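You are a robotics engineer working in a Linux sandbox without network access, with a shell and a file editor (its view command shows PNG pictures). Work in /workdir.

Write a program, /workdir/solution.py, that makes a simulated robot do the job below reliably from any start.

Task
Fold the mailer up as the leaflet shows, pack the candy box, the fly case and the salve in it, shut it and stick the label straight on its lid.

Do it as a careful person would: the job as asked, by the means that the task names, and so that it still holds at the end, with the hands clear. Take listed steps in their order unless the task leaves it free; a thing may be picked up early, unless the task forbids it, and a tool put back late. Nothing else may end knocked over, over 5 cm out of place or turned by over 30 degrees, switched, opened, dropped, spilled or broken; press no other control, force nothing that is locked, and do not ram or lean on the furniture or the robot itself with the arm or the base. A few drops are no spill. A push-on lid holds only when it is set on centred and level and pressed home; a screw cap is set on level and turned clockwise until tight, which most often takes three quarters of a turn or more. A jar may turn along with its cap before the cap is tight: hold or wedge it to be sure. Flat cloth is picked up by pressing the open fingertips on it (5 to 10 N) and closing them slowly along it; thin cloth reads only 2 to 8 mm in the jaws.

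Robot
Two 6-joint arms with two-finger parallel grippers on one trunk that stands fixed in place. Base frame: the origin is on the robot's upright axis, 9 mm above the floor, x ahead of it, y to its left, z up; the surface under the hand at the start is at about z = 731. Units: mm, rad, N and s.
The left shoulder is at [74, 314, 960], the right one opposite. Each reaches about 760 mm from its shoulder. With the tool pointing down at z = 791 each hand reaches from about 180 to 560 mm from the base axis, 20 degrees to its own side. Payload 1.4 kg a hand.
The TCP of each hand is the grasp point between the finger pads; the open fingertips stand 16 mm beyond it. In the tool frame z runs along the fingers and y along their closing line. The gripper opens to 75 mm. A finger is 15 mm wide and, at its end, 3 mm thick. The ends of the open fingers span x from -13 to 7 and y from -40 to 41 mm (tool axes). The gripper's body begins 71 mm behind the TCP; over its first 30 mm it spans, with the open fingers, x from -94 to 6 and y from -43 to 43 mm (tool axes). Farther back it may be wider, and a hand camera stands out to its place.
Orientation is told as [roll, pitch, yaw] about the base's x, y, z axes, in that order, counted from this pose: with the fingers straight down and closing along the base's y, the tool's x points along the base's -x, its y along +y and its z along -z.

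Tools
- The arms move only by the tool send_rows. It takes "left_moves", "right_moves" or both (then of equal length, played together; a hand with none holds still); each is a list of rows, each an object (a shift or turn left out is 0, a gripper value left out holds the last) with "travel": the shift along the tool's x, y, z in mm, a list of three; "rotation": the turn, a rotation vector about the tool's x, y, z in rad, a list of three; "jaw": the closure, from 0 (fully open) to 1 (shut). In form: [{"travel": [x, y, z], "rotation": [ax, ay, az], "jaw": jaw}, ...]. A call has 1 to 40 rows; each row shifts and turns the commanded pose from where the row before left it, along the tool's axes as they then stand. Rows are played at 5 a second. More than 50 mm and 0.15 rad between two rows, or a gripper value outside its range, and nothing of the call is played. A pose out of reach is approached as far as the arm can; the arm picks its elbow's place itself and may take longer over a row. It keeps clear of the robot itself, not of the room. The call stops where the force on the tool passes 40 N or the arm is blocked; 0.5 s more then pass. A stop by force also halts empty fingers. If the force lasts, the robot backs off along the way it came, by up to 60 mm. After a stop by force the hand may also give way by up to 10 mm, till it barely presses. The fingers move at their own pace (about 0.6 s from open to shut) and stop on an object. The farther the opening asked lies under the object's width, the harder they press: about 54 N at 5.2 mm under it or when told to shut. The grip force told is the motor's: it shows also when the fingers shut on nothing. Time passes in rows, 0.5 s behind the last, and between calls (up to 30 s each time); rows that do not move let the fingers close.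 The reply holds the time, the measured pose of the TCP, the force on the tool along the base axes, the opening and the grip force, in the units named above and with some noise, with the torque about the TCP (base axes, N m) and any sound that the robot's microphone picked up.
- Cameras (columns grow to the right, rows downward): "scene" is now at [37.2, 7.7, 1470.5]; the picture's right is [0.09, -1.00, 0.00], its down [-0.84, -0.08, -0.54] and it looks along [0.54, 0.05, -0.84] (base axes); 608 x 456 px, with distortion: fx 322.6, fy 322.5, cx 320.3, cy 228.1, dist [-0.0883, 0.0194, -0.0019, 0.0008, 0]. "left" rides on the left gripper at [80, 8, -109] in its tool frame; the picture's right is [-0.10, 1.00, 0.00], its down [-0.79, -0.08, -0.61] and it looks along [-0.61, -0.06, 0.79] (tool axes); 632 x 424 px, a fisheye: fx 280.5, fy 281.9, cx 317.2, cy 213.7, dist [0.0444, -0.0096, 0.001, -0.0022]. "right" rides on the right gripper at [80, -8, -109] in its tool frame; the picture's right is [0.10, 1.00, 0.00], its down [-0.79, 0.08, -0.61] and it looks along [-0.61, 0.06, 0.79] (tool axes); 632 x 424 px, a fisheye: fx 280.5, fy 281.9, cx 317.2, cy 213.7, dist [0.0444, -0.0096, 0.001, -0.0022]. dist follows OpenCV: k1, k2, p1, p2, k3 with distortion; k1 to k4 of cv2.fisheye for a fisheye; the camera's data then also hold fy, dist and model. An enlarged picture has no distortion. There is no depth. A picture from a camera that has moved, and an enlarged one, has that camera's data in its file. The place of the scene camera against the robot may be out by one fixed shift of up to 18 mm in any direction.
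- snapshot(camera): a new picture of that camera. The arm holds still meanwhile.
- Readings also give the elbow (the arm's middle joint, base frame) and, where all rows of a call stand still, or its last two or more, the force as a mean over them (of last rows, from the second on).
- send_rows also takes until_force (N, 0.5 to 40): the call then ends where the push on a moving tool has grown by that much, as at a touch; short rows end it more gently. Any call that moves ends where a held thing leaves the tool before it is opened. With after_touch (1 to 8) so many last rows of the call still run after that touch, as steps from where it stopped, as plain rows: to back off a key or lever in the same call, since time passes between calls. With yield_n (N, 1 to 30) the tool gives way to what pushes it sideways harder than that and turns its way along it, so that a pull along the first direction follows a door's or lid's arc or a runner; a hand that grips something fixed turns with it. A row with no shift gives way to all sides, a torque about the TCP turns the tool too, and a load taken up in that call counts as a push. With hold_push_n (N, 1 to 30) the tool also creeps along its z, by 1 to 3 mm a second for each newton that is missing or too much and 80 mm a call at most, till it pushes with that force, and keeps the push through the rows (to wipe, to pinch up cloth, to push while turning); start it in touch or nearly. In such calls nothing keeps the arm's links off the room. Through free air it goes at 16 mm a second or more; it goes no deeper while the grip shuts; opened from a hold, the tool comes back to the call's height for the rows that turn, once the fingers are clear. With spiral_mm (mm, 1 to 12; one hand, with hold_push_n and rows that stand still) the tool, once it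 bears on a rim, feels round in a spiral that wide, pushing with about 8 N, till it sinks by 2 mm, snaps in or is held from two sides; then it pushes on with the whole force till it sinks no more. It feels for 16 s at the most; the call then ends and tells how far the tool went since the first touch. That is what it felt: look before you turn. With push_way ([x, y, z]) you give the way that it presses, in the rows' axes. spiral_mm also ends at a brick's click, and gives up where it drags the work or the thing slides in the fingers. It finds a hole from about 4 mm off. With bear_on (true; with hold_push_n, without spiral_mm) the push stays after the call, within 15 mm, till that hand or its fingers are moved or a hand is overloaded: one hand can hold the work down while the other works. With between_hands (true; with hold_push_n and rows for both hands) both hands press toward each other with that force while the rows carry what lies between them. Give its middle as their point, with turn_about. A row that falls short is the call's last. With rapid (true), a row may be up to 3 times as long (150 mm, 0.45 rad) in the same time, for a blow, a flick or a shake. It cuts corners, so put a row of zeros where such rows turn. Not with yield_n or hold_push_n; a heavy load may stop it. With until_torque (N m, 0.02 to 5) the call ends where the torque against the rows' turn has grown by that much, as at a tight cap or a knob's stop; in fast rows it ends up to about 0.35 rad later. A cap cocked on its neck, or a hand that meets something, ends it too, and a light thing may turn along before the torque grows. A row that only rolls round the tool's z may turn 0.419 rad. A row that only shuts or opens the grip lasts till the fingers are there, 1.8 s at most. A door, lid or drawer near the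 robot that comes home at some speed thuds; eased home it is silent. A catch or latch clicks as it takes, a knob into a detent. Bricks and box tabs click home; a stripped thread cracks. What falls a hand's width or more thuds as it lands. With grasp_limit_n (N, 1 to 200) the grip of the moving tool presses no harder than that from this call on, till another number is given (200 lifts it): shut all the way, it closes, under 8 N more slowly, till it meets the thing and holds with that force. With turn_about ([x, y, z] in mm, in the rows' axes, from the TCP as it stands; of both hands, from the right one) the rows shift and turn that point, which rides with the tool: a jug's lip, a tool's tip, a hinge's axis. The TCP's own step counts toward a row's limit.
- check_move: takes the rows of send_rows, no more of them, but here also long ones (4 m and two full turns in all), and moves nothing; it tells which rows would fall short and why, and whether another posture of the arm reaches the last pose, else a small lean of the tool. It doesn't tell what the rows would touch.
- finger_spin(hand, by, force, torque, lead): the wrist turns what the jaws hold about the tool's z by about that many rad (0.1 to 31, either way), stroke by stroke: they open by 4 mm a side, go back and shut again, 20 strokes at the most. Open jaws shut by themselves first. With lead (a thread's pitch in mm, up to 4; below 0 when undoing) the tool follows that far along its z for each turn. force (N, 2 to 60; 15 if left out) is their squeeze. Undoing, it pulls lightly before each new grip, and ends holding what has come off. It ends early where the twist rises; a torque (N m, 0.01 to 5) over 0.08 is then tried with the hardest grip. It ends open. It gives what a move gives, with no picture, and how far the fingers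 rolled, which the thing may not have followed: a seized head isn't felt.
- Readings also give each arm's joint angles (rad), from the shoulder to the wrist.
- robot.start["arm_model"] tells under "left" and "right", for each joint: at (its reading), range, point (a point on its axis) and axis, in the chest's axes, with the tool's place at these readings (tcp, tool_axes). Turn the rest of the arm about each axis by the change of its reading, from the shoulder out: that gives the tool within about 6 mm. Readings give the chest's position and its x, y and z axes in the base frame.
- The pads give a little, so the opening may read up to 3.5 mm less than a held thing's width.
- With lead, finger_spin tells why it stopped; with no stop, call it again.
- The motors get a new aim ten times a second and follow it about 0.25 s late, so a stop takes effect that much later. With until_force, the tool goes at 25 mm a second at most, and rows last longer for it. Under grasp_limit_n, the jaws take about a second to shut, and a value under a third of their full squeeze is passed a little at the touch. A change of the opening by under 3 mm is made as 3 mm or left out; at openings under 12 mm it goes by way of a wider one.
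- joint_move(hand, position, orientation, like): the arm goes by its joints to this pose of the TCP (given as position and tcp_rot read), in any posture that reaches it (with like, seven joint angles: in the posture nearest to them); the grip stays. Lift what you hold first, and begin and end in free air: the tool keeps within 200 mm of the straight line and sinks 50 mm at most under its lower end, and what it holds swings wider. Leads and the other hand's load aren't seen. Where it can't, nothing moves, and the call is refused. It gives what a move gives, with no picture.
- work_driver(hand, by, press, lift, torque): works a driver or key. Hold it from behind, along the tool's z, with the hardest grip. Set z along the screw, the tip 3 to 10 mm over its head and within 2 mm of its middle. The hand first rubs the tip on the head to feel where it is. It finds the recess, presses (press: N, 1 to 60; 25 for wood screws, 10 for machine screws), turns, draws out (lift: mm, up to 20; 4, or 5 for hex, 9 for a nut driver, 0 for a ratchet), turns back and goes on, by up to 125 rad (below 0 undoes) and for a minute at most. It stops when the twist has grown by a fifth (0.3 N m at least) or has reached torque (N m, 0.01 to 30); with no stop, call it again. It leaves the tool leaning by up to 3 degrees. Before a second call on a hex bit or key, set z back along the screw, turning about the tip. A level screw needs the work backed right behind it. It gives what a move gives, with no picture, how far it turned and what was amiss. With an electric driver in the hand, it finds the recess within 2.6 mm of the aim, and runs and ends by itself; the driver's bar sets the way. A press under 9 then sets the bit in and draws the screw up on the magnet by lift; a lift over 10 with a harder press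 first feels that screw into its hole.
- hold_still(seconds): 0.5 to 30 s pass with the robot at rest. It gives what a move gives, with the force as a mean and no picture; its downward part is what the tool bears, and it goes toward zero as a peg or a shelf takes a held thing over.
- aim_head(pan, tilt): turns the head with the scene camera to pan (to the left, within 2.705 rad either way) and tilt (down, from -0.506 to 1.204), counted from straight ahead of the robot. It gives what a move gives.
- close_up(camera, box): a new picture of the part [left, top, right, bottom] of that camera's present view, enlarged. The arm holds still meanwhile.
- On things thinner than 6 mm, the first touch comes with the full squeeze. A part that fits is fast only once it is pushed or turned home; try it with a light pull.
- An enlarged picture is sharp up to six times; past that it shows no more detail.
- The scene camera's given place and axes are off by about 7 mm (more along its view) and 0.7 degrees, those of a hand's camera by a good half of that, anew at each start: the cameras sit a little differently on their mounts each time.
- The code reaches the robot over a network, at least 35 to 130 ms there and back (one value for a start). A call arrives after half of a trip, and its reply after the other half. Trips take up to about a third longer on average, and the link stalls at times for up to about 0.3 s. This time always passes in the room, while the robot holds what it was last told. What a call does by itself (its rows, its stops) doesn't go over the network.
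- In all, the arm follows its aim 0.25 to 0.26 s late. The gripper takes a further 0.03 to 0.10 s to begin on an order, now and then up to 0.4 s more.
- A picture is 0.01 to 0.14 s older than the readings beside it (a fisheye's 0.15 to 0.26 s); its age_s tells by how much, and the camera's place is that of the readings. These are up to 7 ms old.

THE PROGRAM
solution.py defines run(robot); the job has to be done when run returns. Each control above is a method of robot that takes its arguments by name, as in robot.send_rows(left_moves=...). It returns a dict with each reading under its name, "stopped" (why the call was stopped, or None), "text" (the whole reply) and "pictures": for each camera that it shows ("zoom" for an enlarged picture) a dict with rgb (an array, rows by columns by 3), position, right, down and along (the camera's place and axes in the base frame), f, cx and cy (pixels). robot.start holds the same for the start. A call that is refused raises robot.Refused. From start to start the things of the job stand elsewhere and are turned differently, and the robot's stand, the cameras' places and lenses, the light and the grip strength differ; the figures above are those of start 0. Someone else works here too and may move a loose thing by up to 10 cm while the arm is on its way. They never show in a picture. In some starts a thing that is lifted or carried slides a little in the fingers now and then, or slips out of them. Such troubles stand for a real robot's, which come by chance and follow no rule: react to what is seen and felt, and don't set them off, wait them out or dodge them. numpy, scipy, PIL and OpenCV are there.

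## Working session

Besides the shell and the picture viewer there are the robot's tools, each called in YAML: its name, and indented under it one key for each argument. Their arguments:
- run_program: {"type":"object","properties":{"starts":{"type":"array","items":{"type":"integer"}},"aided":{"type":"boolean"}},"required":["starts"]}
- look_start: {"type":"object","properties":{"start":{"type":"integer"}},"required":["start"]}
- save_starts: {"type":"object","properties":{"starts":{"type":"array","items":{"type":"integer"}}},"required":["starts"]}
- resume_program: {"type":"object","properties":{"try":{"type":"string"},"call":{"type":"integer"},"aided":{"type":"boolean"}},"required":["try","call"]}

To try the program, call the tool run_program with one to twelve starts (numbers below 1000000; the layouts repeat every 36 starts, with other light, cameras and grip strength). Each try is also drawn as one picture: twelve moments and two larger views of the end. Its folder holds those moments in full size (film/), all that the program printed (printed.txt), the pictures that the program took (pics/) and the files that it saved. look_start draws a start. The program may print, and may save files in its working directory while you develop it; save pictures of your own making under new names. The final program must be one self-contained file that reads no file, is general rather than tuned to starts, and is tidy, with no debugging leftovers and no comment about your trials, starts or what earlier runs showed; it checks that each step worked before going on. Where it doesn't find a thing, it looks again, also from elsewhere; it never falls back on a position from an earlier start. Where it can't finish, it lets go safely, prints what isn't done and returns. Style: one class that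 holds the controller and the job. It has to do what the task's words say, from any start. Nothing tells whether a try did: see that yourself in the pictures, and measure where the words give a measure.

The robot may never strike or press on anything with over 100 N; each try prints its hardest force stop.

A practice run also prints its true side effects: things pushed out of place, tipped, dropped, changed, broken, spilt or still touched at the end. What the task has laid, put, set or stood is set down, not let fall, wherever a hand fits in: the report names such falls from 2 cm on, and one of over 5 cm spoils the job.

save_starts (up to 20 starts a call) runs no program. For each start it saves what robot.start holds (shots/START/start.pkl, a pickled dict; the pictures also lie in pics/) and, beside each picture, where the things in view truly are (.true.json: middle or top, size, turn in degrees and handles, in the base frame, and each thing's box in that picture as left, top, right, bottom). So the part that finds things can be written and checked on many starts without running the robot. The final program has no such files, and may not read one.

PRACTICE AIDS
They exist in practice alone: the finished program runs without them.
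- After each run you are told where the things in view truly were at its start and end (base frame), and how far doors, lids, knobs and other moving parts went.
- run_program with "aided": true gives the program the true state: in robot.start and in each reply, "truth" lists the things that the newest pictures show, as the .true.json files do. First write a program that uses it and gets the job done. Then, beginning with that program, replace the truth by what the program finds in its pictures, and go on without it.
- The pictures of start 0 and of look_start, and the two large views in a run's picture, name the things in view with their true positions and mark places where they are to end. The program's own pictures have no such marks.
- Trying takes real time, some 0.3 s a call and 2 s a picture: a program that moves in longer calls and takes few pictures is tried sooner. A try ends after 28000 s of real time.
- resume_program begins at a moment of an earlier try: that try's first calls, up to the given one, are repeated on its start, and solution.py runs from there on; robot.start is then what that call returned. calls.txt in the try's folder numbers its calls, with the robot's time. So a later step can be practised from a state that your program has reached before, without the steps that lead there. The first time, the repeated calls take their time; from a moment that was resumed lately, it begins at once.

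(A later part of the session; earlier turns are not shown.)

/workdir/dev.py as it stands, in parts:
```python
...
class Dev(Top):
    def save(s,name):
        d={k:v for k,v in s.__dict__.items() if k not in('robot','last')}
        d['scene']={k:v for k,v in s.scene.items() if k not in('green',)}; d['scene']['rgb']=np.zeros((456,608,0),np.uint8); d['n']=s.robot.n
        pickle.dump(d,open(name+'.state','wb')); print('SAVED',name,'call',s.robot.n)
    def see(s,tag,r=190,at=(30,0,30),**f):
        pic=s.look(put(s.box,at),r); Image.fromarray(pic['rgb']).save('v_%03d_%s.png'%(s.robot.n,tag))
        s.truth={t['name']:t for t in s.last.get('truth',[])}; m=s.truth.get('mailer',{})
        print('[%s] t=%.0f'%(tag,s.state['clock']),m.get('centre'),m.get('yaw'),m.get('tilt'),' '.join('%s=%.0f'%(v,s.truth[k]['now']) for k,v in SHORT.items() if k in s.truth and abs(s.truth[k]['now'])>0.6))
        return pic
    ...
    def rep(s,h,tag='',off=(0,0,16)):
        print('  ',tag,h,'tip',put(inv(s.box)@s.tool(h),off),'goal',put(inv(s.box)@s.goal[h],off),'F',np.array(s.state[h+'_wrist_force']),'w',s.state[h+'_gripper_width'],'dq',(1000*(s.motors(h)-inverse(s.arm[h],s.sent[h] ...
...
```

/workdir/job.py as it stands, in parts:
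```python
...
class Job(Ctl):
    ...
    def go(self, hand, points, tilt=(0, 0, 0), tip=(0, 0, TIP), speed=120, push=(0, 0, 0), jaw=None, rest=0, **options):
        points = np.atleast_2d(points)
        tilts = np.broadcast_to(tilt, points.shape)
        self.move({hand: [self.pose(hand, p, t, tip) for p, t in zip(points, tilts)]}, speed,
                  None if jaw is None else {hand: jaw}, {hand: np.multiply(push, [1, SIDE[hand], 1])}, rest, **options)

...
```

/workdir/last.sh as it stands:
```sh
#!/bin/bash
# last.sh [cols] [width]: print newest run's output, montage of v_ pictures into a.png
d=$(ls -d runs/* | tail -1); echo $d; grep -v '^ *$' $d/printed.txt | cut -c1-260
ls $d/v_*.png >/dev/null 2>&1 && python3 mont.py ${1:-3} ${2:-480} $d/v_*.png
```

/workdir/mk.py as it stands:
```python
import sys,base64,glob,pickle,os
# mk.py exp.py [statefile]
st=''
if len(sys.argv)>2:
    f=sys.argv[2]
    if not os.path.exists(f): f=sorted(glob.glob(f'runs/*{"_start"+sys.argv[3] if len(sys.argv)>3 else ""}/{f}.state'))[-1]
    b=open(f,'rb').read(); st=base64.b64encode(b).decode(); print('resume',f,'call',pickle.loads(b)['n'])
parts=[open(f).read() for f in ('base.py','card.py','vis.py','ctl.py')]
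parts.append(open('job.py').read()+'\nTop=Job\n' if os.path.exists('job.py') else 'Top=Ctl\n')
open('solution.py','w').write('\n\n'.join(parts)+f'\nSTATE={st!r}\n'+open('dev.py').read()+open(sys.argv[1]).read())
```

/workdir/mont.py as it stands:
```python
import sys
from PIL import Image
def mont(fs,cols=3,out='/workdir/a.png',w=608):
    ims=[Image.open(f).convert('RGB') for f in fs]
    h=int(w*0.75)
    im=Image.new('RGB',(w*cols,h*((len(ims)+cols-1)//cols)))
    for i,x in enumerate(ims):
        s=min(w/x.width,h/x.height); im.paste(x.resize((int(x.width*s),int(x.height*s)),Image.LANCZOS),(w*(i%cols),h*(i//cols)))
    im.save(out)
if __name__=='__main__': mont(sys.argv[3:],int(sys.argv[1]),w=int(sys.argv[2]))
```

resume_program:
  try: "051_start29"
  call: 338
  aided: true

```text
start 29: the program ran to its end; ended at 512 s after 34 calls; force stops 0; side effects: none; picture: runs/054_start29/film.png
truly, at the start (base frame, mm): mailer middle [408.0, -18.0, 734.0], turned -73.0 degrees; candy box middle [336.0, 391.0, 741.0], turned 1.0 degrees; mailer inside top [412.0, -16.0, 735.0], turned -73.0 degrees; fly case middle [482.0, 298.0, 741.0], turned -116.0 degrees; salve middle [434.0, 437.0, 741.0], turned -89.0 degrees; label middle [574.0, -238.0, 807.0], turned -118.0 degrees; mailer left inner wall middle [354.0, 161.0, 734.0], turned to -0.0 degrees (shut 90.0, open 0.0); mailer left wall top middle [363.0, 131.0, 734.0], turned to -0.0 degrees (shut 90.0, open 0.0); mailer left outer wall middle [372.0, 100.0, 734.0], turned to -0.0 degrees (shut 90.0, open 0.0); mailer left front ear middle [300.0, 67.0, 734.0], turned to -0.0 degrees (shut 90.0, open 0.0); mailer left back ear middle [451.0, 113.0, 734.0], turned to 0.0 degrees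 (shut 90.0, open 0.0); mailer left lid wing middle [531.0, 128.0, 734.0], turned to 0.0 degrees (shut 90.0, open 0.0); mailer right front ear middle [365.0, -148.0, 734.0], turned to -0.0 degrees (shut 90.0, open 0.0); mailer right inner wall middle [462.0, -196.0, 734.0], turned to -0.0 degrees (shut 90.0, open 0.0); mailer right wall top middle [453.0, -166.0, 734.0], turned to -0.0 degrees (shut 90.0, open 0.0); mailer front wall middle [331.0, -41.0, 734.0], turned to 0.0 degrees (shut 90.0, open 0.0)
truly, at the end (base frame, mm): mailer middle [429.0, -1.0, 734.0], turned -89.0 degrees; candy box middle [336.0, 391.0, 741.0], turned 1.0 degrees; mailer inside top [433.0, -1.0, 735.0], turned -89.0 degrees; fly case middle [482.0, 298.0, 741.0], turned -116.0 degrees; salve middle [434.0, 437.0, 741.0], turned -89.0 degrees; label middle [574.0, -238.0, 807.0], turned -118.0 degrees; mailer left lid wing middle [482.0, 103.0, 842.0], turned to 0.1 degrees (shut 90.0, open 0.0); mailer left wall top middle [428.0, 89.0, 792.0], turned to 87.4 degrees (shut 90.0, open 0.0); mailer right inner wall middle [433.0, -187.0, 734.0], turned to -0.0 degrees (shut 90.0, open 0.0); mailer right front ear middle [377.0, -114.0, 761.0], turned to -7.1 degrees (shut 90.0, open 0.0); mailer right lid wing middle [486.0, -103.0, 842.0], turned to 0.0 degrees (shut 90.0, open 0.0); mailer right wall top middle [433.0, -156.0, 734.0], turned to -0.0 degrees (shut 90.0, open 0.0); mailer left outer wall middle [428.0, 93.0, 763.0], turned to 89.5 degrees (shut 90.0, open 0.0); mailer left inner wall middle [428.0, 85.0, 764.0], turned to 91.9 degrees (shut 90.0, open 0.0); mailer left front ear middle [398.0, 89.0, 762.0], turned to 89.4 degrees (shut 90.0, open 0.0); mailer left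 back ear middle [457.0, 90.0, 762.0], turned to 89.4 degrees (shut 90.0, open 0.0)
truly, parts that move: mailer left inner wall turns from 90 (shut) to 0 (open) degrees: -0 at the start, -0 to 111.4 on the way, 91.9 at the end; mailer left wall top turns from 90 (shut) to 0 (open) degrees: -0 at the start, -0 to 90.2 on the way, 87.4 at the end; mailer left outer wall turns from 90 (shut) to 0 (open) degrees: -0 at the start, -0 to 90.9 on the way, 89.5 at the end; mailer left front ear turns from 90 (shut) to 0 (open) degrees: -0 at the start, -0 to 124.8 on the way, 89.4 at the end; mailer left back ear turns from 90 (shut) to 0 (open) degrees: 0 at the start, 0 to 89.4 on the way, 89.4 at the end; mailer left lid wing turns from 90 (shut) to 0 (open) degrees: 0 at the start, 0 to 0.1 on the way, 0.1 at the end; mailer right front ear turns from 90 (shut) to 0 (open) degrees: -0 at the start, -7.1 to -0 on the way, -7.1 at the end; mailer right inner wall turns from 90 (shut) to 0 (open) degrees: -0 at the start, -0 to -0 on the way, -0 at the end
```

```bash
cd /workdir && ./last.sh 5 320
```

```text
runs/054_start29
    left tip [-2.5 92.3 19.9] goal [-0. 90. 22.] F [ 1.8 -1.6 -0.8] w 9.0 dq [  2.  13.  -2. -10.   5.   5.]
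[sq] t=468 [430.0, -1.0, 734.0] -89.0 0 F=84 B=85 Lfe=90 Lo=90 Lt=69 Li=111 Rfe=-7 Rbe=-10
    left tip [-0.7 93.2 17.9] goal [-0. 90. 12.] F [-1.2  1.   8.8] w 9.4 dq [  1. -58. -19.  -6.  10.   8.]
[dn5] t=470 [430.0, -1.0, 734.0] -89.0 0 F=84 B=85 Lfe=90 Lo=90 Lt=73 Li=107 Rfe=-7 Rbe=-10
    left tip [-2.4 89.1 12.9] goal [-0. 90. 12.] F [-0.4 -2.1  9.3] w 9.4 dq [  1. -65. -27. -55.  15.  11.]
[dn9] t=472 [430.0, -1.0, 734.0] -89.0 0 F=84 B=85 Lfe=90 Lo=90 Lt=75 Li=105 Rfe=-7 Rbe=-10
    left tip [-3.6 88.5  7.3] goal [-0. 90. 12.] F [ 0.8 -2.3 11. ] w 9.4 dq [   0.  -69.  -39. -101.   12.   11.]
[dn13] t=473 [430.0, 0.0, 734.0] -89.0 0 F=84 B=85 Lfe=90 Lo=90 Lt=78 Li=102 Rfe=-7 Rbe=-10
    left tip [ 0.3 87.2  9.2] goal [-0. 90. 12.] F [ 2.8 -2.4 15.2] w 9.4 dq [   0.  -87.  -50. -130.   20.   11.]
[dn17] t=475 [430.0, 0.0, 734.0] -89.0 0 F=84 B=85 Lfe=89 Lo=90 Lt=78 Li=102 Rfe=-7 Rbe=-10
    left tip [-3.  89.1  7. ] goal [-0. 90. 12.] F [ 0.5 -1.2 18.8] w 9.4 dq [   0. -106.  -61. -153.   23.   12.]
[dn21] t=477 [430.0, 0.0, 734.0] -89.0 0 F=84 B=85 Lfe=89 Lo=90 Lt=78 Li=102 Rfe=-7 Rbe=-10
    left tip [-2.4 90.1 12.2] goal [ 0. 88. 14.] F [-0.5  0.5 -1.5] w 60.1 dq [ -5.  15.   9.  -0. -11.  -5.]
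[open] t=480 [430.0, 0.0, 734.0] -89.0 0 F=84 B=85 Lfe=89 Lo=90 Lt=76 Li=103 Rfe=-7 Rbe=-10
    left tip [ -1.3 122.2 110.1] goal [ -0. 120. 110.] F [ 2.4 -3.5 -0.1] w 60.1 dq [ 1.  8. -4. -7.  7.  7.]
[away] t=481 [430.0, 0.0, 734.0] -89.0 0 F=84 B=85 Lfe=89 Lo=90 Lt=76 Li=103 Rfe=-7 Rbe=-10
    left tip [ 1.  87.4 72.2] goal [ 0. 89. 72.] F [-1.4  2.   0.4] w 0.0 dq [-4. 14.  8.  6.  4.  2.]
[above] t=492 [429.0, -1.0, 734.0] -89.0 0 F=84 B=85 Lfe=89 Lo=90 Lt=76 Li=103 Rfe=-7
SAVED a call 363
  ! heard: click
    left tip [-2.8 87.7 63.3] goal [ 0. 89. 60.] F [-1.   0.1  4.9] w 0.0 dq [ -2. -33.  -9.  12.  12.  -4.]
[p2] t=494 [429.0, -1.0, 734.0] -89.0 0 F=88 B=88 Lfe=89 Lo=90 Lt=80 Li=99 Rfe=-7
    left tip [-2.7 87.3 63.3] goal [ 0. 89. 60.] F [-2.3  0.8 10.3] w 0.0 dq [ -3. -53. -20.  -8.  36. -17.]
[p6] t=496 [429.0, -1.0, 734.0] -89.0 0 F=88 B=88 Lfe=90 Lo=90 Lt=81 Li=98 Rfe=-7
    left tip [-1.4 86.2 63. ] goal [ 0. 89. 60.] F [-0.4 -1.  14.2] w 0.0 dq [ -4. -81. -36. -37.  70. -27.]
[p12] t=498 [429.0, -1.0, 734.0] -89.0 0 F=88 B=88 Lfe=90 Lo=90 Lt=88 Li=92 Rfe=-7
    left tip [  0.1 190.7 129.6] goal [  0. 190. 130.] F [ 2.  -2.  -0.7] w 0.0 dq [  3.  19. -16.  -1.  10.   5.]
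[rel] t=512 [429.0, -1.0, 734.0] -89.0 0 Lfe=89 Lo=90 Lt=87 Li=92 Rfe=-7
SAVED b call 372
```

View /workdir/a.png

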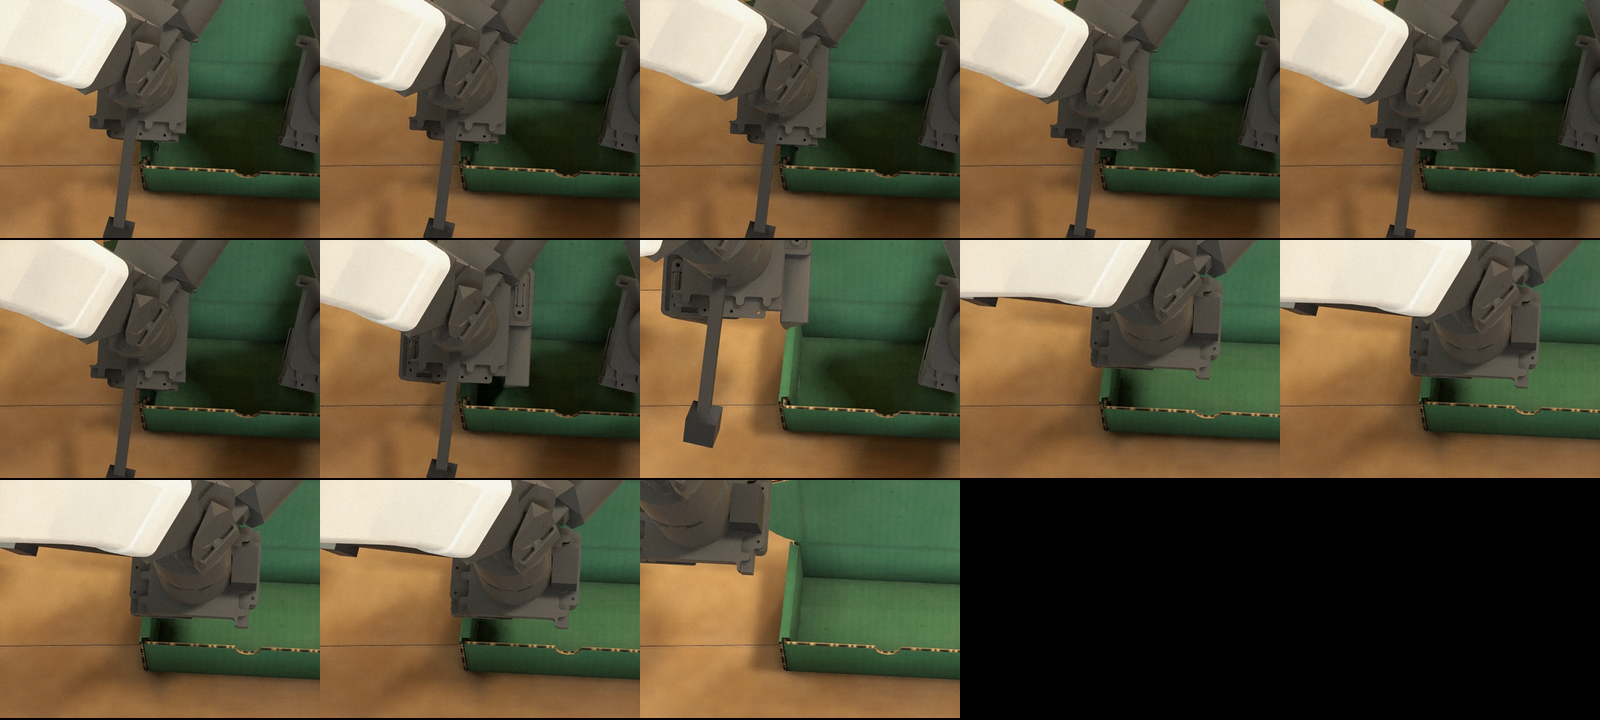

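```bash
cd /workdir && cat > e.py <<'E'
def exp(j):
    L,R='left','right'
    S=lambda t,**f: (j.rep(L),j.see(t,90,(0,80,40),**f))
    j.go(R,(15,33,1.5),(0,20,33),push=(0,0,-5))
    for g in (6,10,14):
        j.go(L,(0,89,32),(0,0,28),speed=30,jaw=20)
        j.go(L,(0,90,32),(0,0,28),speed=30,jaw=0,rest=8,grasp_limit_n=g); S('sq')
        for z in (32,20,10):
            j.go(L,(0,90,z),(0,0,28),speed=15,push=(0,0,-1.4*g),rest=1); S('dn%d_%d'%(g,z))
        j.go(L,(0,90,12),(0,0,28),speed=30,push=(0,0,-2))
        j.go(L,(0,89,14),(0,0,28),jaw=20,rest=3); S('open')
    j.save('a')
E
python3 mk.py e.py runs/041_start29/b.state
```

```text
resume runs/041_start29/b.state call 250
```

resume_program:
  try: "041_start29"
  call: 250
  aided: true

```text
start 29: the program ran to its end; ended at 397 s after 37 calls; force stops 0; side effects: gift mailer is still touched; gift mailer left inner is still touched; picture: runs/055_start29/film.png
truly, at the start (base frame, mm): mailer middle [408.0, -18.0, 734.0], turned -73.0 degrees; candy box middle [336.0, 391.0, 741.0], turned 1.0 degrees; mailer inside top [412.0, -16.0, 735.0], turned -73.0 degrees; fly case middle [482.0, 298.0, 741.0], turned -116.0 degrees; salve middle [434.0, 437.0, 741.0], turned -89.0 degrees; label middle [574.0, -238.0, 807.0], turned -118.0 degrees; mailer left inner wall middle [354.0, 161.0, 734.0], turned to -0.0 degrees (shut 90.0, open 0.0); mailer left wall top middle [363.0, 131.0, 734.0], turned to -0.0 degrees (shut 90.0, open 0.0); mailer left outer wall middle [372.0, 100.0, 734.0], turned to -0.0 degrees (shut 90.0, open 0.0); mailer left front ear middle [300.0, 67.0, 734.0], turned to -0.0 degrees (shut 90.0, open 0.0); mailer left back ear middle [451.0,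 113.0, 734.0], turned to 0.0 degrees (shut 90.0, open 0.0); mailer left lid wing middle [531.0, 128.0, 734.0], turned to 0.0 degrees (shut 90.0, open 0.0); mailer right front ear middle [365.0, -148.0, 734.0], turned to -0.0 degrees (shut 90.0, open 0.0); mailer right inner wall middle [462.0, -196.0, 734.0], turned to -0.0 degrees (shut 90.0, open 0.0); mailer right wall top middle [453.0, -166.0, 734.0], turned to -0.0 degrees (shut 90.0, open 0.0); mailer front wall middle [331.0, -41.0, 734.0], turned to 0.0 degrees (shut 90.0, open 0.0)
truly, at the end (base frame, mm): mailer middle [421.0, 6.0, 734.0], turned -86.0 degrees; candy box middle [336.0, 391.0, 741.0], turned 1.0 degrees; mailer inside top [425.0, 7.0, 735.0], turned -86.0 degrees; fly case middle [482.0, 298.0, 741.0], turned -116.0 degrees; salve middle [434.0, 437.0, 741.0], turned -89.0 degrees; label middle [574.0, -238.0, 807.0], turned -118.0 degrees; mailer left outer wall middle [415.0, 100.0, 763.0], turned to 89.8 degrees (shut 90.0, open 0.0); mailer left inner wall middle [415.0, 89.0, 768.0], turned to 117.3 degrees (shut 90.0, open 0.0); mailer left front ear middle [383.0, 94.0, 763.0], turned to 89.5 degrees (shut 90.0, open 0.0); mailer left wall top middle [415.0, 97.0, 794.0], turned to 53.0 degrees (shut 90.0, open 0.0); mailer back wall middle [475.0, 10.0, 763.0], turned to 84.7 degrees (shut 90.0, open 0.0); mailer front wall middle [366.0, 3.0, 762.0], turned to 84.4 degrees (shut 90.0, open 0.0); mailer right outer wall middle [428.0, -116.0, 734.0], turned to 0.1 degrees (shut 90.0, open 0.0); mailer right back ear middle [485.0, -102.0, 761.0], turned to -9.8 degrees (shut 90.0, open 0.0); mailer right front ear middle [371.0, -109.0, 761.0], turned to -7.1 degrees (shut 90.0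, open 0.0); mailer left lid wing middle [474.0, 113.0, 841.0], turned to 0.1 degrees (shut 90.0, open 0.0)
truly, parts that move: mailer left inner wall turns from 90 (shut) to 0 (open) degrees: -0 at the start, -2.8 to 134.2 on the way, 117.3 at the end; mailer left wall top turns from 90 (shut) to 0 (open) degrees: -0 at the start, -0 to 61.8 on the way, 53 at the end; mailer left outer wall turns from 90 (shut) to 0 (open) degrees: -0 at the start, -0.1 to 91.8 on the way, 89.8 at the end; mailer left front ear turns from 90 (shut) to 0 (open) degrees: -0 at the start, -20.5 to 153.5 on the way, 89.5 at the end; mailer left back ear turns from 90 (shut) to 0 (open) degrees: 0 at the start, -14.5 to 149.1 on the way, 89.5 at the end; mailer left lid wing turns from 90 (shut) to 0 (open) degrees: 0 at the start, 0 to 0.1 on the way, 0.1 at the end; mailer right front ear turns from 90 (shut) to 0 (open) degrees: -0 at the start, -20.5 to 0.9 on the way, -7.1 at the end; mailer right inner wall turns from 90 (shut) to 0 (open) degrees: -0 at the start, -0 to -0 on the way, 0 at the end
```

```bash
cd /workdir && ./last.sh 5 320
```

```text
runs/055_start29
    left tip [ 1.2 86.3 30.8] goal [-0. 90. 32.] F [ 2.1 -2.1 -2.8] w 20.5 dq [  7.  19. -10. -17.   4.  19.]
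[sq] t=362 [420.0, 4.0, 734.0] -85.0 0 F=84 B=84 Lfe=90 Lbe=90 Lo=90 Lt=26 Li=133 Rbe=-10
    left tip [-1.  87.1 29.3] goal [-0. 90. 32.] F [-0.4 -0.8  4.4] w 16.6 dq [  2. -31. -36. -75.  12.  19.]
[dn6_32] t=364 [420.0, 4.0, 734.0] -85.0 0 F=84 B=84 Lfe=90 Lbe=90 Lo=90 Lt=35 Li=130 Rbe=-10
    left tip [ 0.4 85.7 19.7] goal [-0. 90. 20.] F [-0.1 -1.7  8.1] w 15.1 dq [  2. -52. -32. -57.  12.  16.]
[dn6_20] t=366 [420.0, 4.0, 734.0] -85.0 0 F=84 B=84 Lfe=90 Lbe=90 Lo=90 Lt=47 Li=125 Rfe=-7 Rbe=-10
    left tip [-3.9 86.3  6.3] goal [-0. 90. 10.] F [ 0.1 -2.   5.4] w 15.1 dq [  2. -49. -25. -59.   1.  15.]
[dn6_10] t=368 [420.0, 4.0, 734.0] -85.0 0 F=84 B=85 Lfe=90 Lbe=90 Lo=90 Lt=50 Li=123 Rfe=-7 Rbe=-10
    left tip [-1.  86.2 13. ] goal [-0. 89. 14.] F [0.3 0.  0.2] w 20.5 dq [ -1.  16.   6.  -9. -21.   3.]
[open] t=371 [420.0, 4.0, 734.0] -85.0 0 F=84 B=85 Lfe=90 Lbe=90 Lo=90 Lt=43 Li=124 Rfe=-7 Rbe=-10
    left tip [-0.1 90.7 31.1] goal [-0. 90. 32.] F [-0.1 -0.3  0. ] w 12.6 dq [ 1. 15. -0. -4. -3. 10.]
[sq] t=376 [421.0, 5.0, 734.0] -86.0 0 F=84 B=85 Lfe=90 Lbe=90 Lo=90 Lt=47 Li=125 Rbe=-10
    left tip [ 0.5 88.7 29.4] goal [-0. 90. 32.] F [ 3.5 -2.3  7.4] w 11.2 dq [   1.  -67.  -42. -120.   23.   14.]
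[dn10_32] t=378 [421.0, 5.0, 734.0] -86.0 0 F=84 B=85 Lfe=90 Lbe=90 Lo=90 Lt=53 Li=123 Rbe=-10
    left tip [-4.4 89.6 15. ] goal [-0. 90. 20.] F [ 0.9 -1.7 10.6] w 9.0 dq [  2. -74. -41. -84.  20.  13.]
[dn10_20] t=380 [420.0, 6.0, 734.0] -86.0 0 F=84 B=85 Lfe=90 Lbe=90 Lo=90 Lt=60 Li=120 Rfe=-7 Rbe=-10
    left tip [-4.  88.7  7.4] goal [-0. 90. 10.] F [ 0.2 -2.2 12.4] w 9.4 dq [  2. -77. -47. -71.  20.  14.]
[dn10_10] t=382 [420.0, 6.0, 734.0] -86.0 0 F=84 B=85 Lfe=90 Lbe=90 Lo=90 Lt=61 Li=119 Rfe=-7 Rbe=-10
    left tip [-1.2 87.4 13.1] goal [-0. 89. 14.] F [-0.5  0.3 -0.9] w 20.2 dq [  4.  17.   5.  -4. -11.   5.]
[open] t=384 [420.0, 6.0, 734.0] -86.0 0 F=84 B=85 Lfe=90 Lbe=90 Lo=90 Lt=50 Li=118 Rfe=-7 Rbe=-10
    left tip [-1.1 92.9 29.4] goal [-0. 90. 32.] F [ 1.9 -1.1 -1.7] w 9.0 dq [ 3. 18.  2. -2.  2.  7.]
[sq] t=388 [421.0, 6.0, 734.0] -86.0 0 F=84 B=85 Lfe=90 Lbe=90 Lo=90 Lt=56 Li=122 Rbe=-10
    left tip [ 1.7 88.2 30.7] goal [-0. 90. 32.] F [ 3.  -2.9 18. ] w 8.6 dq [   4.  -90.  -71. -133.   44.   18.]
[dn14_32] t=390 [421.0, 6.0, 734.0] -86.0 0 F=84 B=85 Lfe=90 Lbe=90 Lo=90 Lt=60 Li=120 Rbe=-10
    left tip [ 2.8 92.8 24.2] goal [-0. 90. 20.] F [-0.3  0.6 22.2] w 9.0 dq [   2. -116.  -66. -100.   45.   15.]
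[dn14_20] t=392 [421.0, 6.0, 734.0] -86.0 0 F=84 B=85 Lfe=90 Lbe=90 Lo=90 Lt=61 Li=119 Rfe=-7 Rbe=-10
    left tip [ 2.  89.4 15.2] goal [-0. 90. 10.] F [-0.7 -1.  23. ] w 9.0 dq [   1. -118.  -63. -101.   46.   15.]
[dn14_10] t=394 [420.0, 6.0, 734.0] -86.0 0 F=84 B=85 Lfe=90 Lbe=90 Lo=90 Lt=62 Li=118 Rfe=-7 Rbe=-10
    left tip [ 0.9 90.4 15.5] goal [-0. 89. 14.] F [ 0.1 -0.6 -1.2] w 19.8 dq [-1.  9.  8. -5. -1.  0.]
[open] t=397 [421.0, 6.0, 734.0] -86.0 0 F=84 B=85 Lfe=90 Lbe=90 Lo=90 Lt=53 Li=117 Rfe=-7 Rbe=-10
SAVED a call 287
```

```bash
cd /workdir; for r in 043 044; do echo "#### $r"; sed -n '/^def exp/,$p' runs/${r}_start29/solution.py; grep -v '^ *$' runs/${r}_start29/printed.txt | cut -c1-150; done; python3 mont.py 4 400 runs/044_start29/v_*.png
```

```text
#### 043
def exp(j):
    L,R='left','right'
    S=lambda t,**f: (j.rep(L),j.see(t,110,(0,70,40),**f))
    j.go(L,(30,80,30),(0,0,48),speed=40,jaw=40,rest=3); S('lean',F=84,B=84,Lo=90,Lt=60,Li=120)
    j.go(L,(30,86,24),(0,0,48),speed=40,jaw=24,rest=3); S('lean')
    j.go(L,(30,88,16),(0,0,48),speed=40,jaw=16,rest=3); S('loose')
    j.contact[L]=np.array([6,0,-71.])
    for f in (4,10,16,21):
        j.go(L,(30,89,9),(0,0,48),speed=20,push=(0,0,-f),rest=5); S('p%d'%f)
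    j.cam(L,'c')
    j.go(L,(30,89,9),(0,0,48),speed=20,push=(0,0,-16),rest=2)
    j.go(L,(30,89,9),(0,0,48),speed=20,push=(0,0,-16),jaw=0,rest=8); S('sq')
    j.cam(L,'c')
    j.go(L,(20,89,25),(0,0,35),jaw=45,rest=3); S('open'); j.cam(L,'c')
    j.contact[L]=np.zeros(3)
    j.save('a')
    left tip [27.3 76.7 29.8] goal [30. 80. 30.] F [ 0.1 -0.1  2.2] w 39.6 dq [ -2. -17.  -8.  16. -25.  15.]
[lean] t=378 [424.0, 1.0, 734.0] -87.0 0 F=84 B=84 Lfe=89 Lbe=89 Lo=87 Lt=42 Li=102 Rbe=-10
    left tip [30.1 83.1 25.9] goal [30. 86. 24.] F [-0.5 -0.4  3.3] w 23.8 dq [  7. -17. -11.  11.   3.   9.]
[lean] t=380 [424.0, 1.0, 734.0] -87.0 0 F=84 B=84 Lfe=89 Lbe=89 Lo=89 Lt=46 Li=114 Rbe=-10
    left tip [32.  86.1 19.9] goal [30. 88. 16.] F [ 0.1 -1.5  3.1] w 16.9 dq [  3. -22.  -2.  -9.   1.   1.]
[loose] t=382 [424.0, 1.0, 734.0] -87.0 0 F=84 B=84 Lfe=90 Lbe=90 Lo=90 Lt=50 Li=120 Rbe=-10
    left tip [32.1 83.9 17.5] goal [30. 89.  9.] F [-2.5 -0.2  9.9] w 16.2 dq [  7. -49. -14. -32.  12.   5.]
[p4] t=384 [424.0, 1.0, 734.0] -87.0 0 F=84 B=84 Lfe=89 Lbe=89 Lo=90 Lt=70 Li=102 Rbe=-10
    left tip [37.2 80.6 21.5] goal [30. 89.  9.] F [-0.3 -0.6 16.2] w 16.2 dq [   7.  -74.  -30. -109.   23.    6.]
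[p10] t=386 [424.0, 1.0, 734.0] -87.0 0 F=84 B=84 Lfe=89 Lbe=89 Lo=89 Lt=73 Li=100 Rbe=-10
    left tip [38.2 79.9 23.8] goal [30. 89.  9.] F [-0.6 -0.2 23. ] w 16.2 dq [   6.  -98.  -46. -164.   30.    7.]
[p16] t=388 [424.0, 1.0, 734.0] -87.0 0 F=84 B=84 Lfe=89 Lbe=89 Lo=89 Lt=73 Li=100 Rbe=-10
    left tip [36.2 83.2 20. ] goal [30. 89.  9.] F [-1.1  0.6 25.7] w 16.2 dq [   7. -117.  -57. -194.   37.    8.]
[p21] t=390 [424.0, 1.0, 734.0] -87.0 0 F=84 B=84 Lfe=89 Lbe=89 Lo=89 Lt=73 Li=99 Rbe=-10
  ! stops so far: 1, the hardest at 40 N
  ! stopped in row 1 (right hand): the force on the tool passed its limit at 40 N (the readings are from after the stop); the commanded pose is now th
  forces [[-0.6, 0.0, 0.0], [-0.6, 0.2, 2.3]]
Trouble('a move was stopped: stopped in row 1 (right hand): the force on the tool passed its limit at 40 N (the readings are from after the stop); the
[err] t=393 [427.0, 1.0, 735.0] -87.0 0 F=84 B=84 Lfe=90 Lbe=90 Lo=90 Lt=69 Li=111 Rbe=-10
#### 044
def exp(j):
    L,R='left','right'
    S=lambda t,**f: (j.rep(L),print(j.state['right_wrist_force']),j.see(t,110,(0,70,40),**f))
    j.go(R,(15,33,1.5),(0,14,33),push=(0,0,-10))
    j.go(L,(30,80,30),(0,0,48),speed=40,jaw=40,rest=3)
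    j.go(L,(33,86,24),(0,0,48),speed=40,jaw=24,rest=3)
    j.go(L,(33,88,16),(0,0,48),speed=40,jaw=16,rest=3); S('loose')
    j.contact[L]=np.array([6,0,-71.])
    for f,g,w in ((4,0,16),(6,4,16),(10,4,16),(10,2,0),(15,2,0)):
        j.go(L,(33,90,9),(0,0,46),speed=20,push=(0,g,-f),jaw=w,rest=5); S('p%d'%f)
    j.cam(L,'c')
    j.go(L,(33,90,9),(0,0,46),speed=20,push=(0,0,-4),jaw=40,rest=5); S('open')
    j.go(L,(20,89,25),(0,0,35),jaw=45,rest=3); S('open'); j.cam(L,'c')
    j.contact[L]=np.zeros(3)
    j.save('a')
    left tip [33.2 87.4 18.8] goal [33. 88. 16.] F [-1.  -0.6  3.6] w 16.9 dq [  7. -20.  -8.  12.  13.   6.]
[-2.9, -2.1, 15.1]
[loose] t=382 [424.0, 1.0, 734.0] -87.0 0 F=84 B=84 Lfe=90 Lbe=90 Lo=90 Lt=50 Li=122 Rbe=-10
    left tip [32.  85.  14.8] goal [33. 90.  9.] F [-3.5  0.7  8.8] w 16.2 dq [ 13. -44.  -2. -36.  16.   0.]
[-2.8, -2.3, 14.8]
[p4] t=385 [424.0, 1.0, 734.0] -87.0 0 F=84 B=84 Lfe=89 Lbe=89 Lo=90 Lt=61 Li=112 Rbe=-10
    left tip [34.3 82.7 16.2] goal [33. 90.  9.] F [-2.7 -4.2 10.7] w 15.8 dq [ 30. -58. -28. -95. -29.  26.]
[-2.5, -2.4, 14.9]
[p6] t=387 [424.0, 1.0, 734.0] -87.0 0 F=84 B=84 Lfe=89 Lbe=89 Lo=90 Lt=62 Li=112 Rbe=-10
    left tip [36.6 80.5 18.2] goal [33. 90.  9.] F [-1.4 -4.9 14.1] w 15.8 dq [  31.  -76.  -40. -131.  -22.   26.]
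[-3.0, -1.4, 13.7]
[p10] t=389 [424.0, 1.0, 734.0] -87.0 0 F=84 B=84 Lfe=89 Lbe=89 Lo=90 Lt=65 Li=108 Rbe=-10
    left tip [33.5 87.3 14.7] goal [33. 90.  9.] F [-4.8 -0.7 15.3] w 8.3 dq [  15.  -75.  -27. -105.    2.   12.]
[-2.3, -1.4, 13.9]
[p10] t=391 [424.0, 1.0, 734.0] -87.0 0 F=84 B=84 Lfe=90 Lbe=90 Lo=90 Lt=70 Li=110 Rbe=-10
    left tip [35.3 85.7 16.1] goal [33. 90.  9.] F [-1.3 -2.5 18.5] w 8.3 dq [  17.  -95.  -51. -148.   14.   14.]
[-2.1, -1.2, 14.9]
[p15] t=393 [424.0, 1.0, 734.0] -87.0 0 F=84 B=84 Lfe=90 Lbe=90 Lo=90 Lt=70 Li=110 Rbe=-10
    left tip [33.  81.4 14.9] goal [33. 90.  9.] F [-2.8  1.3  8.3] w 40.3 dq [  7. -43.   2. -31.  -7.   7.]
[-3.4, -2.3, 16.9]
[open] t=395 [424.0, 1.0, 734.0] -87.0 0 F=84 B=84 Lfe=89 Lbe=89 Lo=88 Lt=65 Li=89 Rbe=-10
    left tip [18.4 84.3 24.5] goal [20. 89. 25.] F [-0.9  0.2 -2.1] w 45.4 dq [  8.  15.   7. -12. -10.  -4.]
[-3.2, -3.5, 15.7]
[open] t=397 [424.0, 2.0, 734.0] -87.0 0 F=84 B=84 Lfe=89 Lbe=89 Lo=88 Lt=47 Li=104 Rbe=-10
SAVED a call 286
```

View /workdir/a.png

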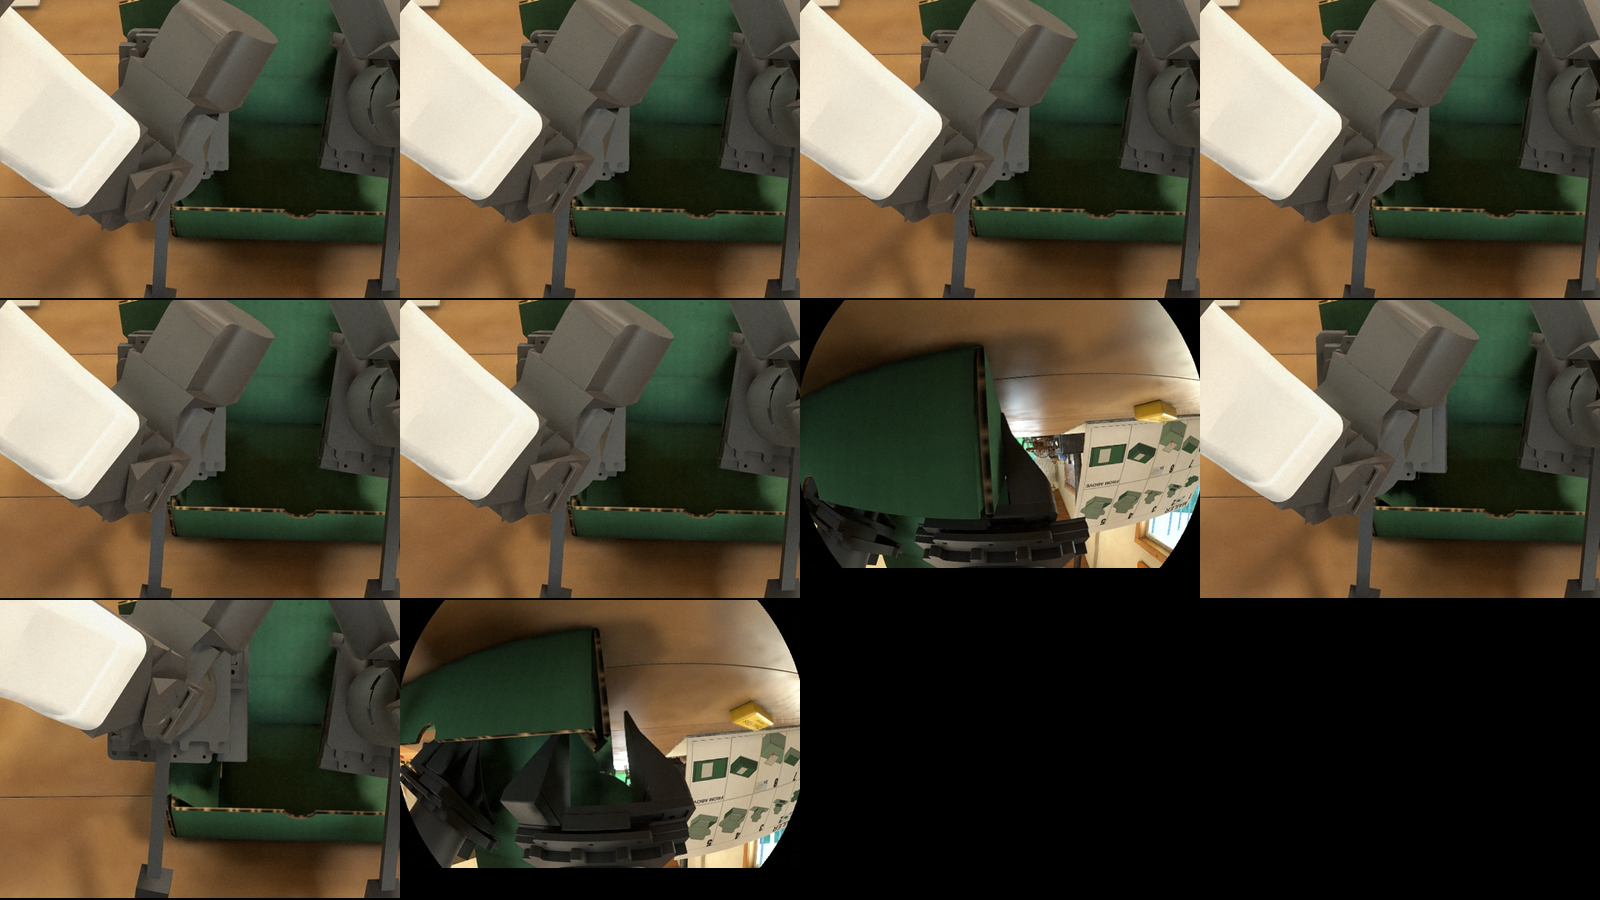

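```bash
cd /workdir && cat > e.py <<'E'
def exp(j):
    L,R='left','right'
    S=lambda t,**f: (j.rep(L),j.see(t,90,(0,80,40),**f))
    j.go(R,(15,33,1.5),(0,20,33),push=(0,0,-3))
    j.go(L,(30,85,28),(0,0,48),speed=50,jaw=26); S('lean')
    j.go(L,(32,88,17),(0,0,48),speed=40,jaw=18,rest=3); S('loose')
    j.contact={L:np.array([6,0,-71.]),R:np.zeros(3)}
    j.go(L,(32,89,11),(0,0,48),speed=20,push=(0,0,-3),rest=3); S('touch')
    j.go(L,(32,89,11),(0,0,48),speed=20,push=(0,0,-3),jaw=0,rest=8,grasp_limit_n=7); S('sq')
    for f in (7,11,15,19):
        j.go(L,(32,90,11),(0,0,48),speed=20,push=(0,0,-f),rest=5); S('p%d'%f)
    j.go(L,(32,90,11),(0,0,48),speed=20,push=(0,0,-14),jaw=40,rest=5); S('open')
    j.go(L,(32,90,20),(0,0,48),speed=20)
    j.go(L,[(10,89,80),(0,160,120)],(0,5,35)); S('away')
    j.save('a')
E
python3 mk.py e.py runs/041_start29/b.state
```

```text
resume runs/041_start29/b.state call 250
```

resume_program:
  try: "041_start29"
  call: 250
  aided: true

```text
start 29: the program ran to its end; ended at 382 s after 23 calls; force stops 0; side effects: gift mailer is still touched; picture: runs/056_start29/film.png
truly, at the start (base frame, mm): mailer middle [408.0, -18.0, 734.0], turned -73.0 degrees; candy box middle [336.0, 391.0, 741.0], turned 1.0 degrees; mailer inside top [412.0, -16.0, 735.0], turned -73.0 degrees; fly case middle [482.0, 298.0, 741.0], turned -116.0 degrees; salve middle [434.0, 437.0, 741.0], turned -89.0 degrees; label middle [574.0, -238.0, 807.0], turned -118.0 degrees; mailer left inner wall middle [354.0, 161.0, 734.0], turned to -0.0 degrees (shut 90.0, open 0.0); mailer left wall top middle [363.0, 131.0, 734.0], turned to -0.0 degrees (shut 90.0, open 0.0); mailer left outer wall middle [372.0, 100.0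, 734.0], turned to -0.0 degrees (shut 90.0, open 0.0); mailer left front ear middle [300.0, 67.0, 734.0], turned to -0.0 degrees (shut 90.0, open 0.0); mailer left back ear middle [451.0, 113.0, 734.0], turned to 0.0 degrees (shut 90.0, open 0.0); mailer left lid wing middle [531.0, 128.0, 734.0], turned to 0.0 degrees (shut 90.0, open 0.0); mailer right front ear middle [365.0, -148.0, 734.0], turned to -0.0 degrees (shut 90.0, open 0.0); mailer right inner wall middle [462.0, -196.0, 734.0], turned to -0.0 degrees (shut 90.0, open 0.0); mailer right wall top middle [453.0, -166.0, 734.0], turned to -0.0 degrees (shut 90.0, open 0.0); mailer front wall middle [331.0, -41.0, 734.0], turned to 0.0 degrees (shut 90.0, open 0.0)
truly, at the end (base frame, mm): mailer middle [438.0, 13.0, 734.0], turned -87.0 degrees; candy box middle [336.0, 391.0, 741.0], turned 1.0 degrees; mailer inside top [442.0, 13.0, 735.0], turned -87.0 degrees; fly case middle [482.0, 298.0, 741.0], turned -116.0 degrees; salve middle [434.0, 437.0, 741.0], turned -89.0 degrees; label middle [574.0, -238.0, 807.0], turned -118.0 degrees; mailer front wall middle [382.0, 11.0, 762.0], turned to 81.7 degrees (shut 90.0, open 0.0); mailer back wall middle [493.0, 16.0, 763.0], turned to 83.5 degrees (shut 90.0, open 0.0); mailer right outer wall middle [444.0, -109.0, 734.0], turned to 0.5 degrees (shut 90.0, open 0.0); mailer right front ear middle [385.0, -102.0, 760.0], turned to -7.1 degrees (shut 90.0, open 0.0); mailer left wall top middle [432.0, 143.0, 783.0], turned to 32.9 degrees (shut 90.0, open 0.0); mailer left inner wall middle [433.0, 116.0, 795.0], turned to 77.2 degrees (shut 90.0, open 0.0); mailer right back ear middle [502.0, -96.0, 761.0], turned to -9.8 degrees (shut 90.0,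 open 0.0); mailer left lid wing middle [496.0, 119.0, 841.0], turned to 0.1 degrees (shut 90.0, open 0.0); mailer right wall top middle [445.0, -142.0, 734.0], turned to 0.0 degrees (shut 90.0, open 0.0); mailer left outer wall middle [433.0, 124.0, 756.0], turned to 51.5 degrees (shut 90.0, open 0.0)
truly, parts that move: mailer left inner wall turns from 90 (shut) to 0 (open) degrees: -0 at the start, -0 to 134.9 on the way, 77.2 at the end; mailer left wall top turns from 90 (shut) to 0 (open) degrees: -0 at the start, -0 to 58.7 on the way, 32.9 at the end; mailer left outer wall turns from 90 (shut) to 0 (open) degrees: -0 at the start, -0 to 90.5 on the way, 51.5 at the end; mailer left front ear turns from 90 (shut) to 0 (open) degrees: -0 at the start, -0 to 89.9 on the way, 89 at the end; mailer left back ear turns from 90 (shut) to 0 (open) degrees: 0 at the start, 0 to 0 on the way, 0 at the end; mailer left lid wing turns from 90 (shut) to 0 (open) degrees: 0 at the start, 0 to 0.1 on the way, 0.1 at the end; mailer right front ear turns from 90 (shut) to 0 (open) degrees: -0 at the start, -7.1 to -0 on the way, -7.1 at the end; mailer right inner wall turns from 90 (shut) to 0 (open) degrees: -0 at the start, -0 to -0 on the way, -0 at the end
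```

```bash
cd /workdir && ./last.sh 5 320
```

```text
runs/056_start29
    left tip [26.9 82.6 28.9] goal [30. 85. 28.] F [-0.9  0.2  0.8] w 24.5 dq [  0. -22.  -5.  17. -19.   6.]
[lean] t=361 [435.0, 3.0, 734.0] -90.0 0 F=84 B=84 Lfe=90 Lo=90 Lt=20 Li=135 Rfe=-7 Rbe=-10
  ! stopped in row 3 (left hand): the held thing left the tool; the commanded pose is now the measured one
  forces [[0.2, 0.4, -0.2], [-0.1, 0.0, -0.7]]
    left tip [35.  84.8 24.5] goal [32. 88. 17.] F [-4.2  1.6  5.3] w 16.6 dq [  7. -29.  -2. -10.   9.  -4.]
[loose] t=364 [441.0, 1.0, 734.0] -90.0 0 F=84 B=84 Lfe=90 Lo=90 Lt=42 Li=126 Rfe=-7 Rbe=-10
    left tip [37.2 82.9 20. ] goal [32. 89. 11.] F [-0.6 -0.2  6.3] w 16.6 dq [  7. -38. -16. -36.  16.   2.]
[touch] t=366 [441.0, 1.0, 734.0] -90.0 0 F=84 B=84 Lfe=90 Lo=90 Lt=45 Li=125 Rfe=-7 Rbe=-10
    left tip [38.3 88.7 18.3] goal [32. 89. 11.] F [-0.2  0.3  6.3] w 8.6 dq [  2. -36. -13. -37.  14. -14.]
[sq] t=368 [441.0, 1.0, 734.0] -89.0 0 F=84 B=84 Lfe=90 Lo=90 Lt=57 Li=122 Rfe=-7 Rbe=-10
    left tip [37.8 85.5 18.7] goal [32. 90. 11.] F [-1.  -0.7  9.9] w 8.6 dq [  3. -51. -30. -67.  23. -12.]
[p7] t=370 [441.0, 1.0, 734.0] -89.0 0 F=84 B=84 Lfe=90 Lo=90 Lt=58 Li=122 Rfe=-7 Rbe=-10
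    left tip [38.6 84.6 19.2] goal [32. 90. 11.] F [-0.8 -1.1 11.9] w 8.6 dq [   3.  -69.  -39. -129.   27.  -14.]
[p11] t=372 [441.0, 1.0, 734.0] -89.0 0 F=84 B=84 Lfe=90 Lo=90 Lt=58 Li=121 Rfe=-7 Rbe=-10
    left tip [41.2 83.1 21.3] goal [32. 90. 11.] F [-0.7 -0.8 17.3] w 8.6 dq [   4.  -86.  -53. -157.   33.  -12.]
[p15] t=375 [441.0, 2.0, 734.0] -89.0 0 F=84 B=84 Lfe=90 Lo=90 Lt=58 Li=121 Rfe=-7 Rbe=-10
    left tip [39.9 83.9 20.5] goal [32. 90. 11.] F [-0.9 -1.3 21.3] w 8.6 dq [   4. -104.  -60. -188.   40.  -11.]
[p19] t=377 [442.0, 2.0, 734.0] -89.0 0 F=84 B=84 Lfe=90 Lo=90 Lt=59 Li=121 Rfe=-7 Rbe=-10
    left tip [29.7 79.  10.6] goal [32. 90. 11.] F [-4.5 -1.1 15.9] w 40.3 dq [  15.  -71.  -35. -116.   11.   -4.]
[open] t=379 [441.0, 3.0, 734.0] -90.0 0 F=82 B=84 Lfe=89 Lo=89 Lt=45 Li=109 Rfe=-7 Rbe=-10
    left tip [ -0.6 161.8 117.5] goal [ -0. 160. 120.] F [ 4.2 -2.4 -1.1] w 40.3 dq [ -0.  16.  -2. -17.   5.   3.]
[away] t=382 [438.0, 13.0, 734.0] -87.0 0 F=82 B=84 Lo=52 Lt=33 Li=77 Rfe=-7 Rbe=-10
SAVED a call 273
```

```bash
cd /workdir && cat > e.py <<'E'
def exp(j):
    L,R='left','right'
    S=lambda t,**f: (j.rep(L),j.see(t,90,(0,80,40),**f))
    def chain(lo,ab,r,off=0):
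        lo,ab=np.radians([lo,ab])
        return np.array([32,93.3+62*np.cos(lo)+r*np.cos(ab)+off*np.sin(ab),62*np.sin(lo)+r*np.sin(ab)-off*np.cos(ab)])
    j.go(R,(15,33,1.5),(0,20,33),push=(0,0,-9))
    j.go(L,chain(50,75,40,14),(0,15,45),(3,-27,16),jaw=54)
    for lo,ga,r,w,ti in [(60,35,38,54,15),(80,45,38,54,15),(92,55,40,54,15),(92,80,43,54,15),(92,100,45,54,15),(92,120,46,48,10),(91,135,46,40,5),(90,150,46,30,0)]:
        j.go(L,chain(lo,lo+ga,r,4),(0,ti,45),(3,-w/2,16),speed=50,jaw=w)
    S('rolled',Lo=90,Li=120,Lt=30)
    j.go(L,(32,88,16),(0,0,46),speed=40,jaw=20,rest=3); S('loose')
    j.save('a')
    j.contact={L:np.array([6,0,-71.]),R:np.zeros(3)}
    j.go(L,(32,88,9),(0,0,46),speed=20,push=(0,0,-5),rest=3); S('touch')
    j.go(L,(32,89,9),(0,0,46),speed=20,push=(0,0,-3),jaw=0,rest=8,grasp_limit_n=7); S('sq')
    for f in (7,11,15,19):
        j.go(L,(32,90,9),(0,0,46),speed=20,push=(0,0,-f),rest=5); S('p%d'%f)
    j.go(L,(32,90,9),(0,0,46),speed=20,push=(0,0,-10),jaw=40,rest=5); S('open')
    j.go(L,(32,90,20),(0,0,46),speed=20)
    j.go(L,[(10,89,80),(0,160,120)],(0,5,35)); S('away')
    j.save('b')
E
python3 mk.py e.py runs/041_start29/a.state
```

```text
resume runs/041_start29/a.state call 240
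```

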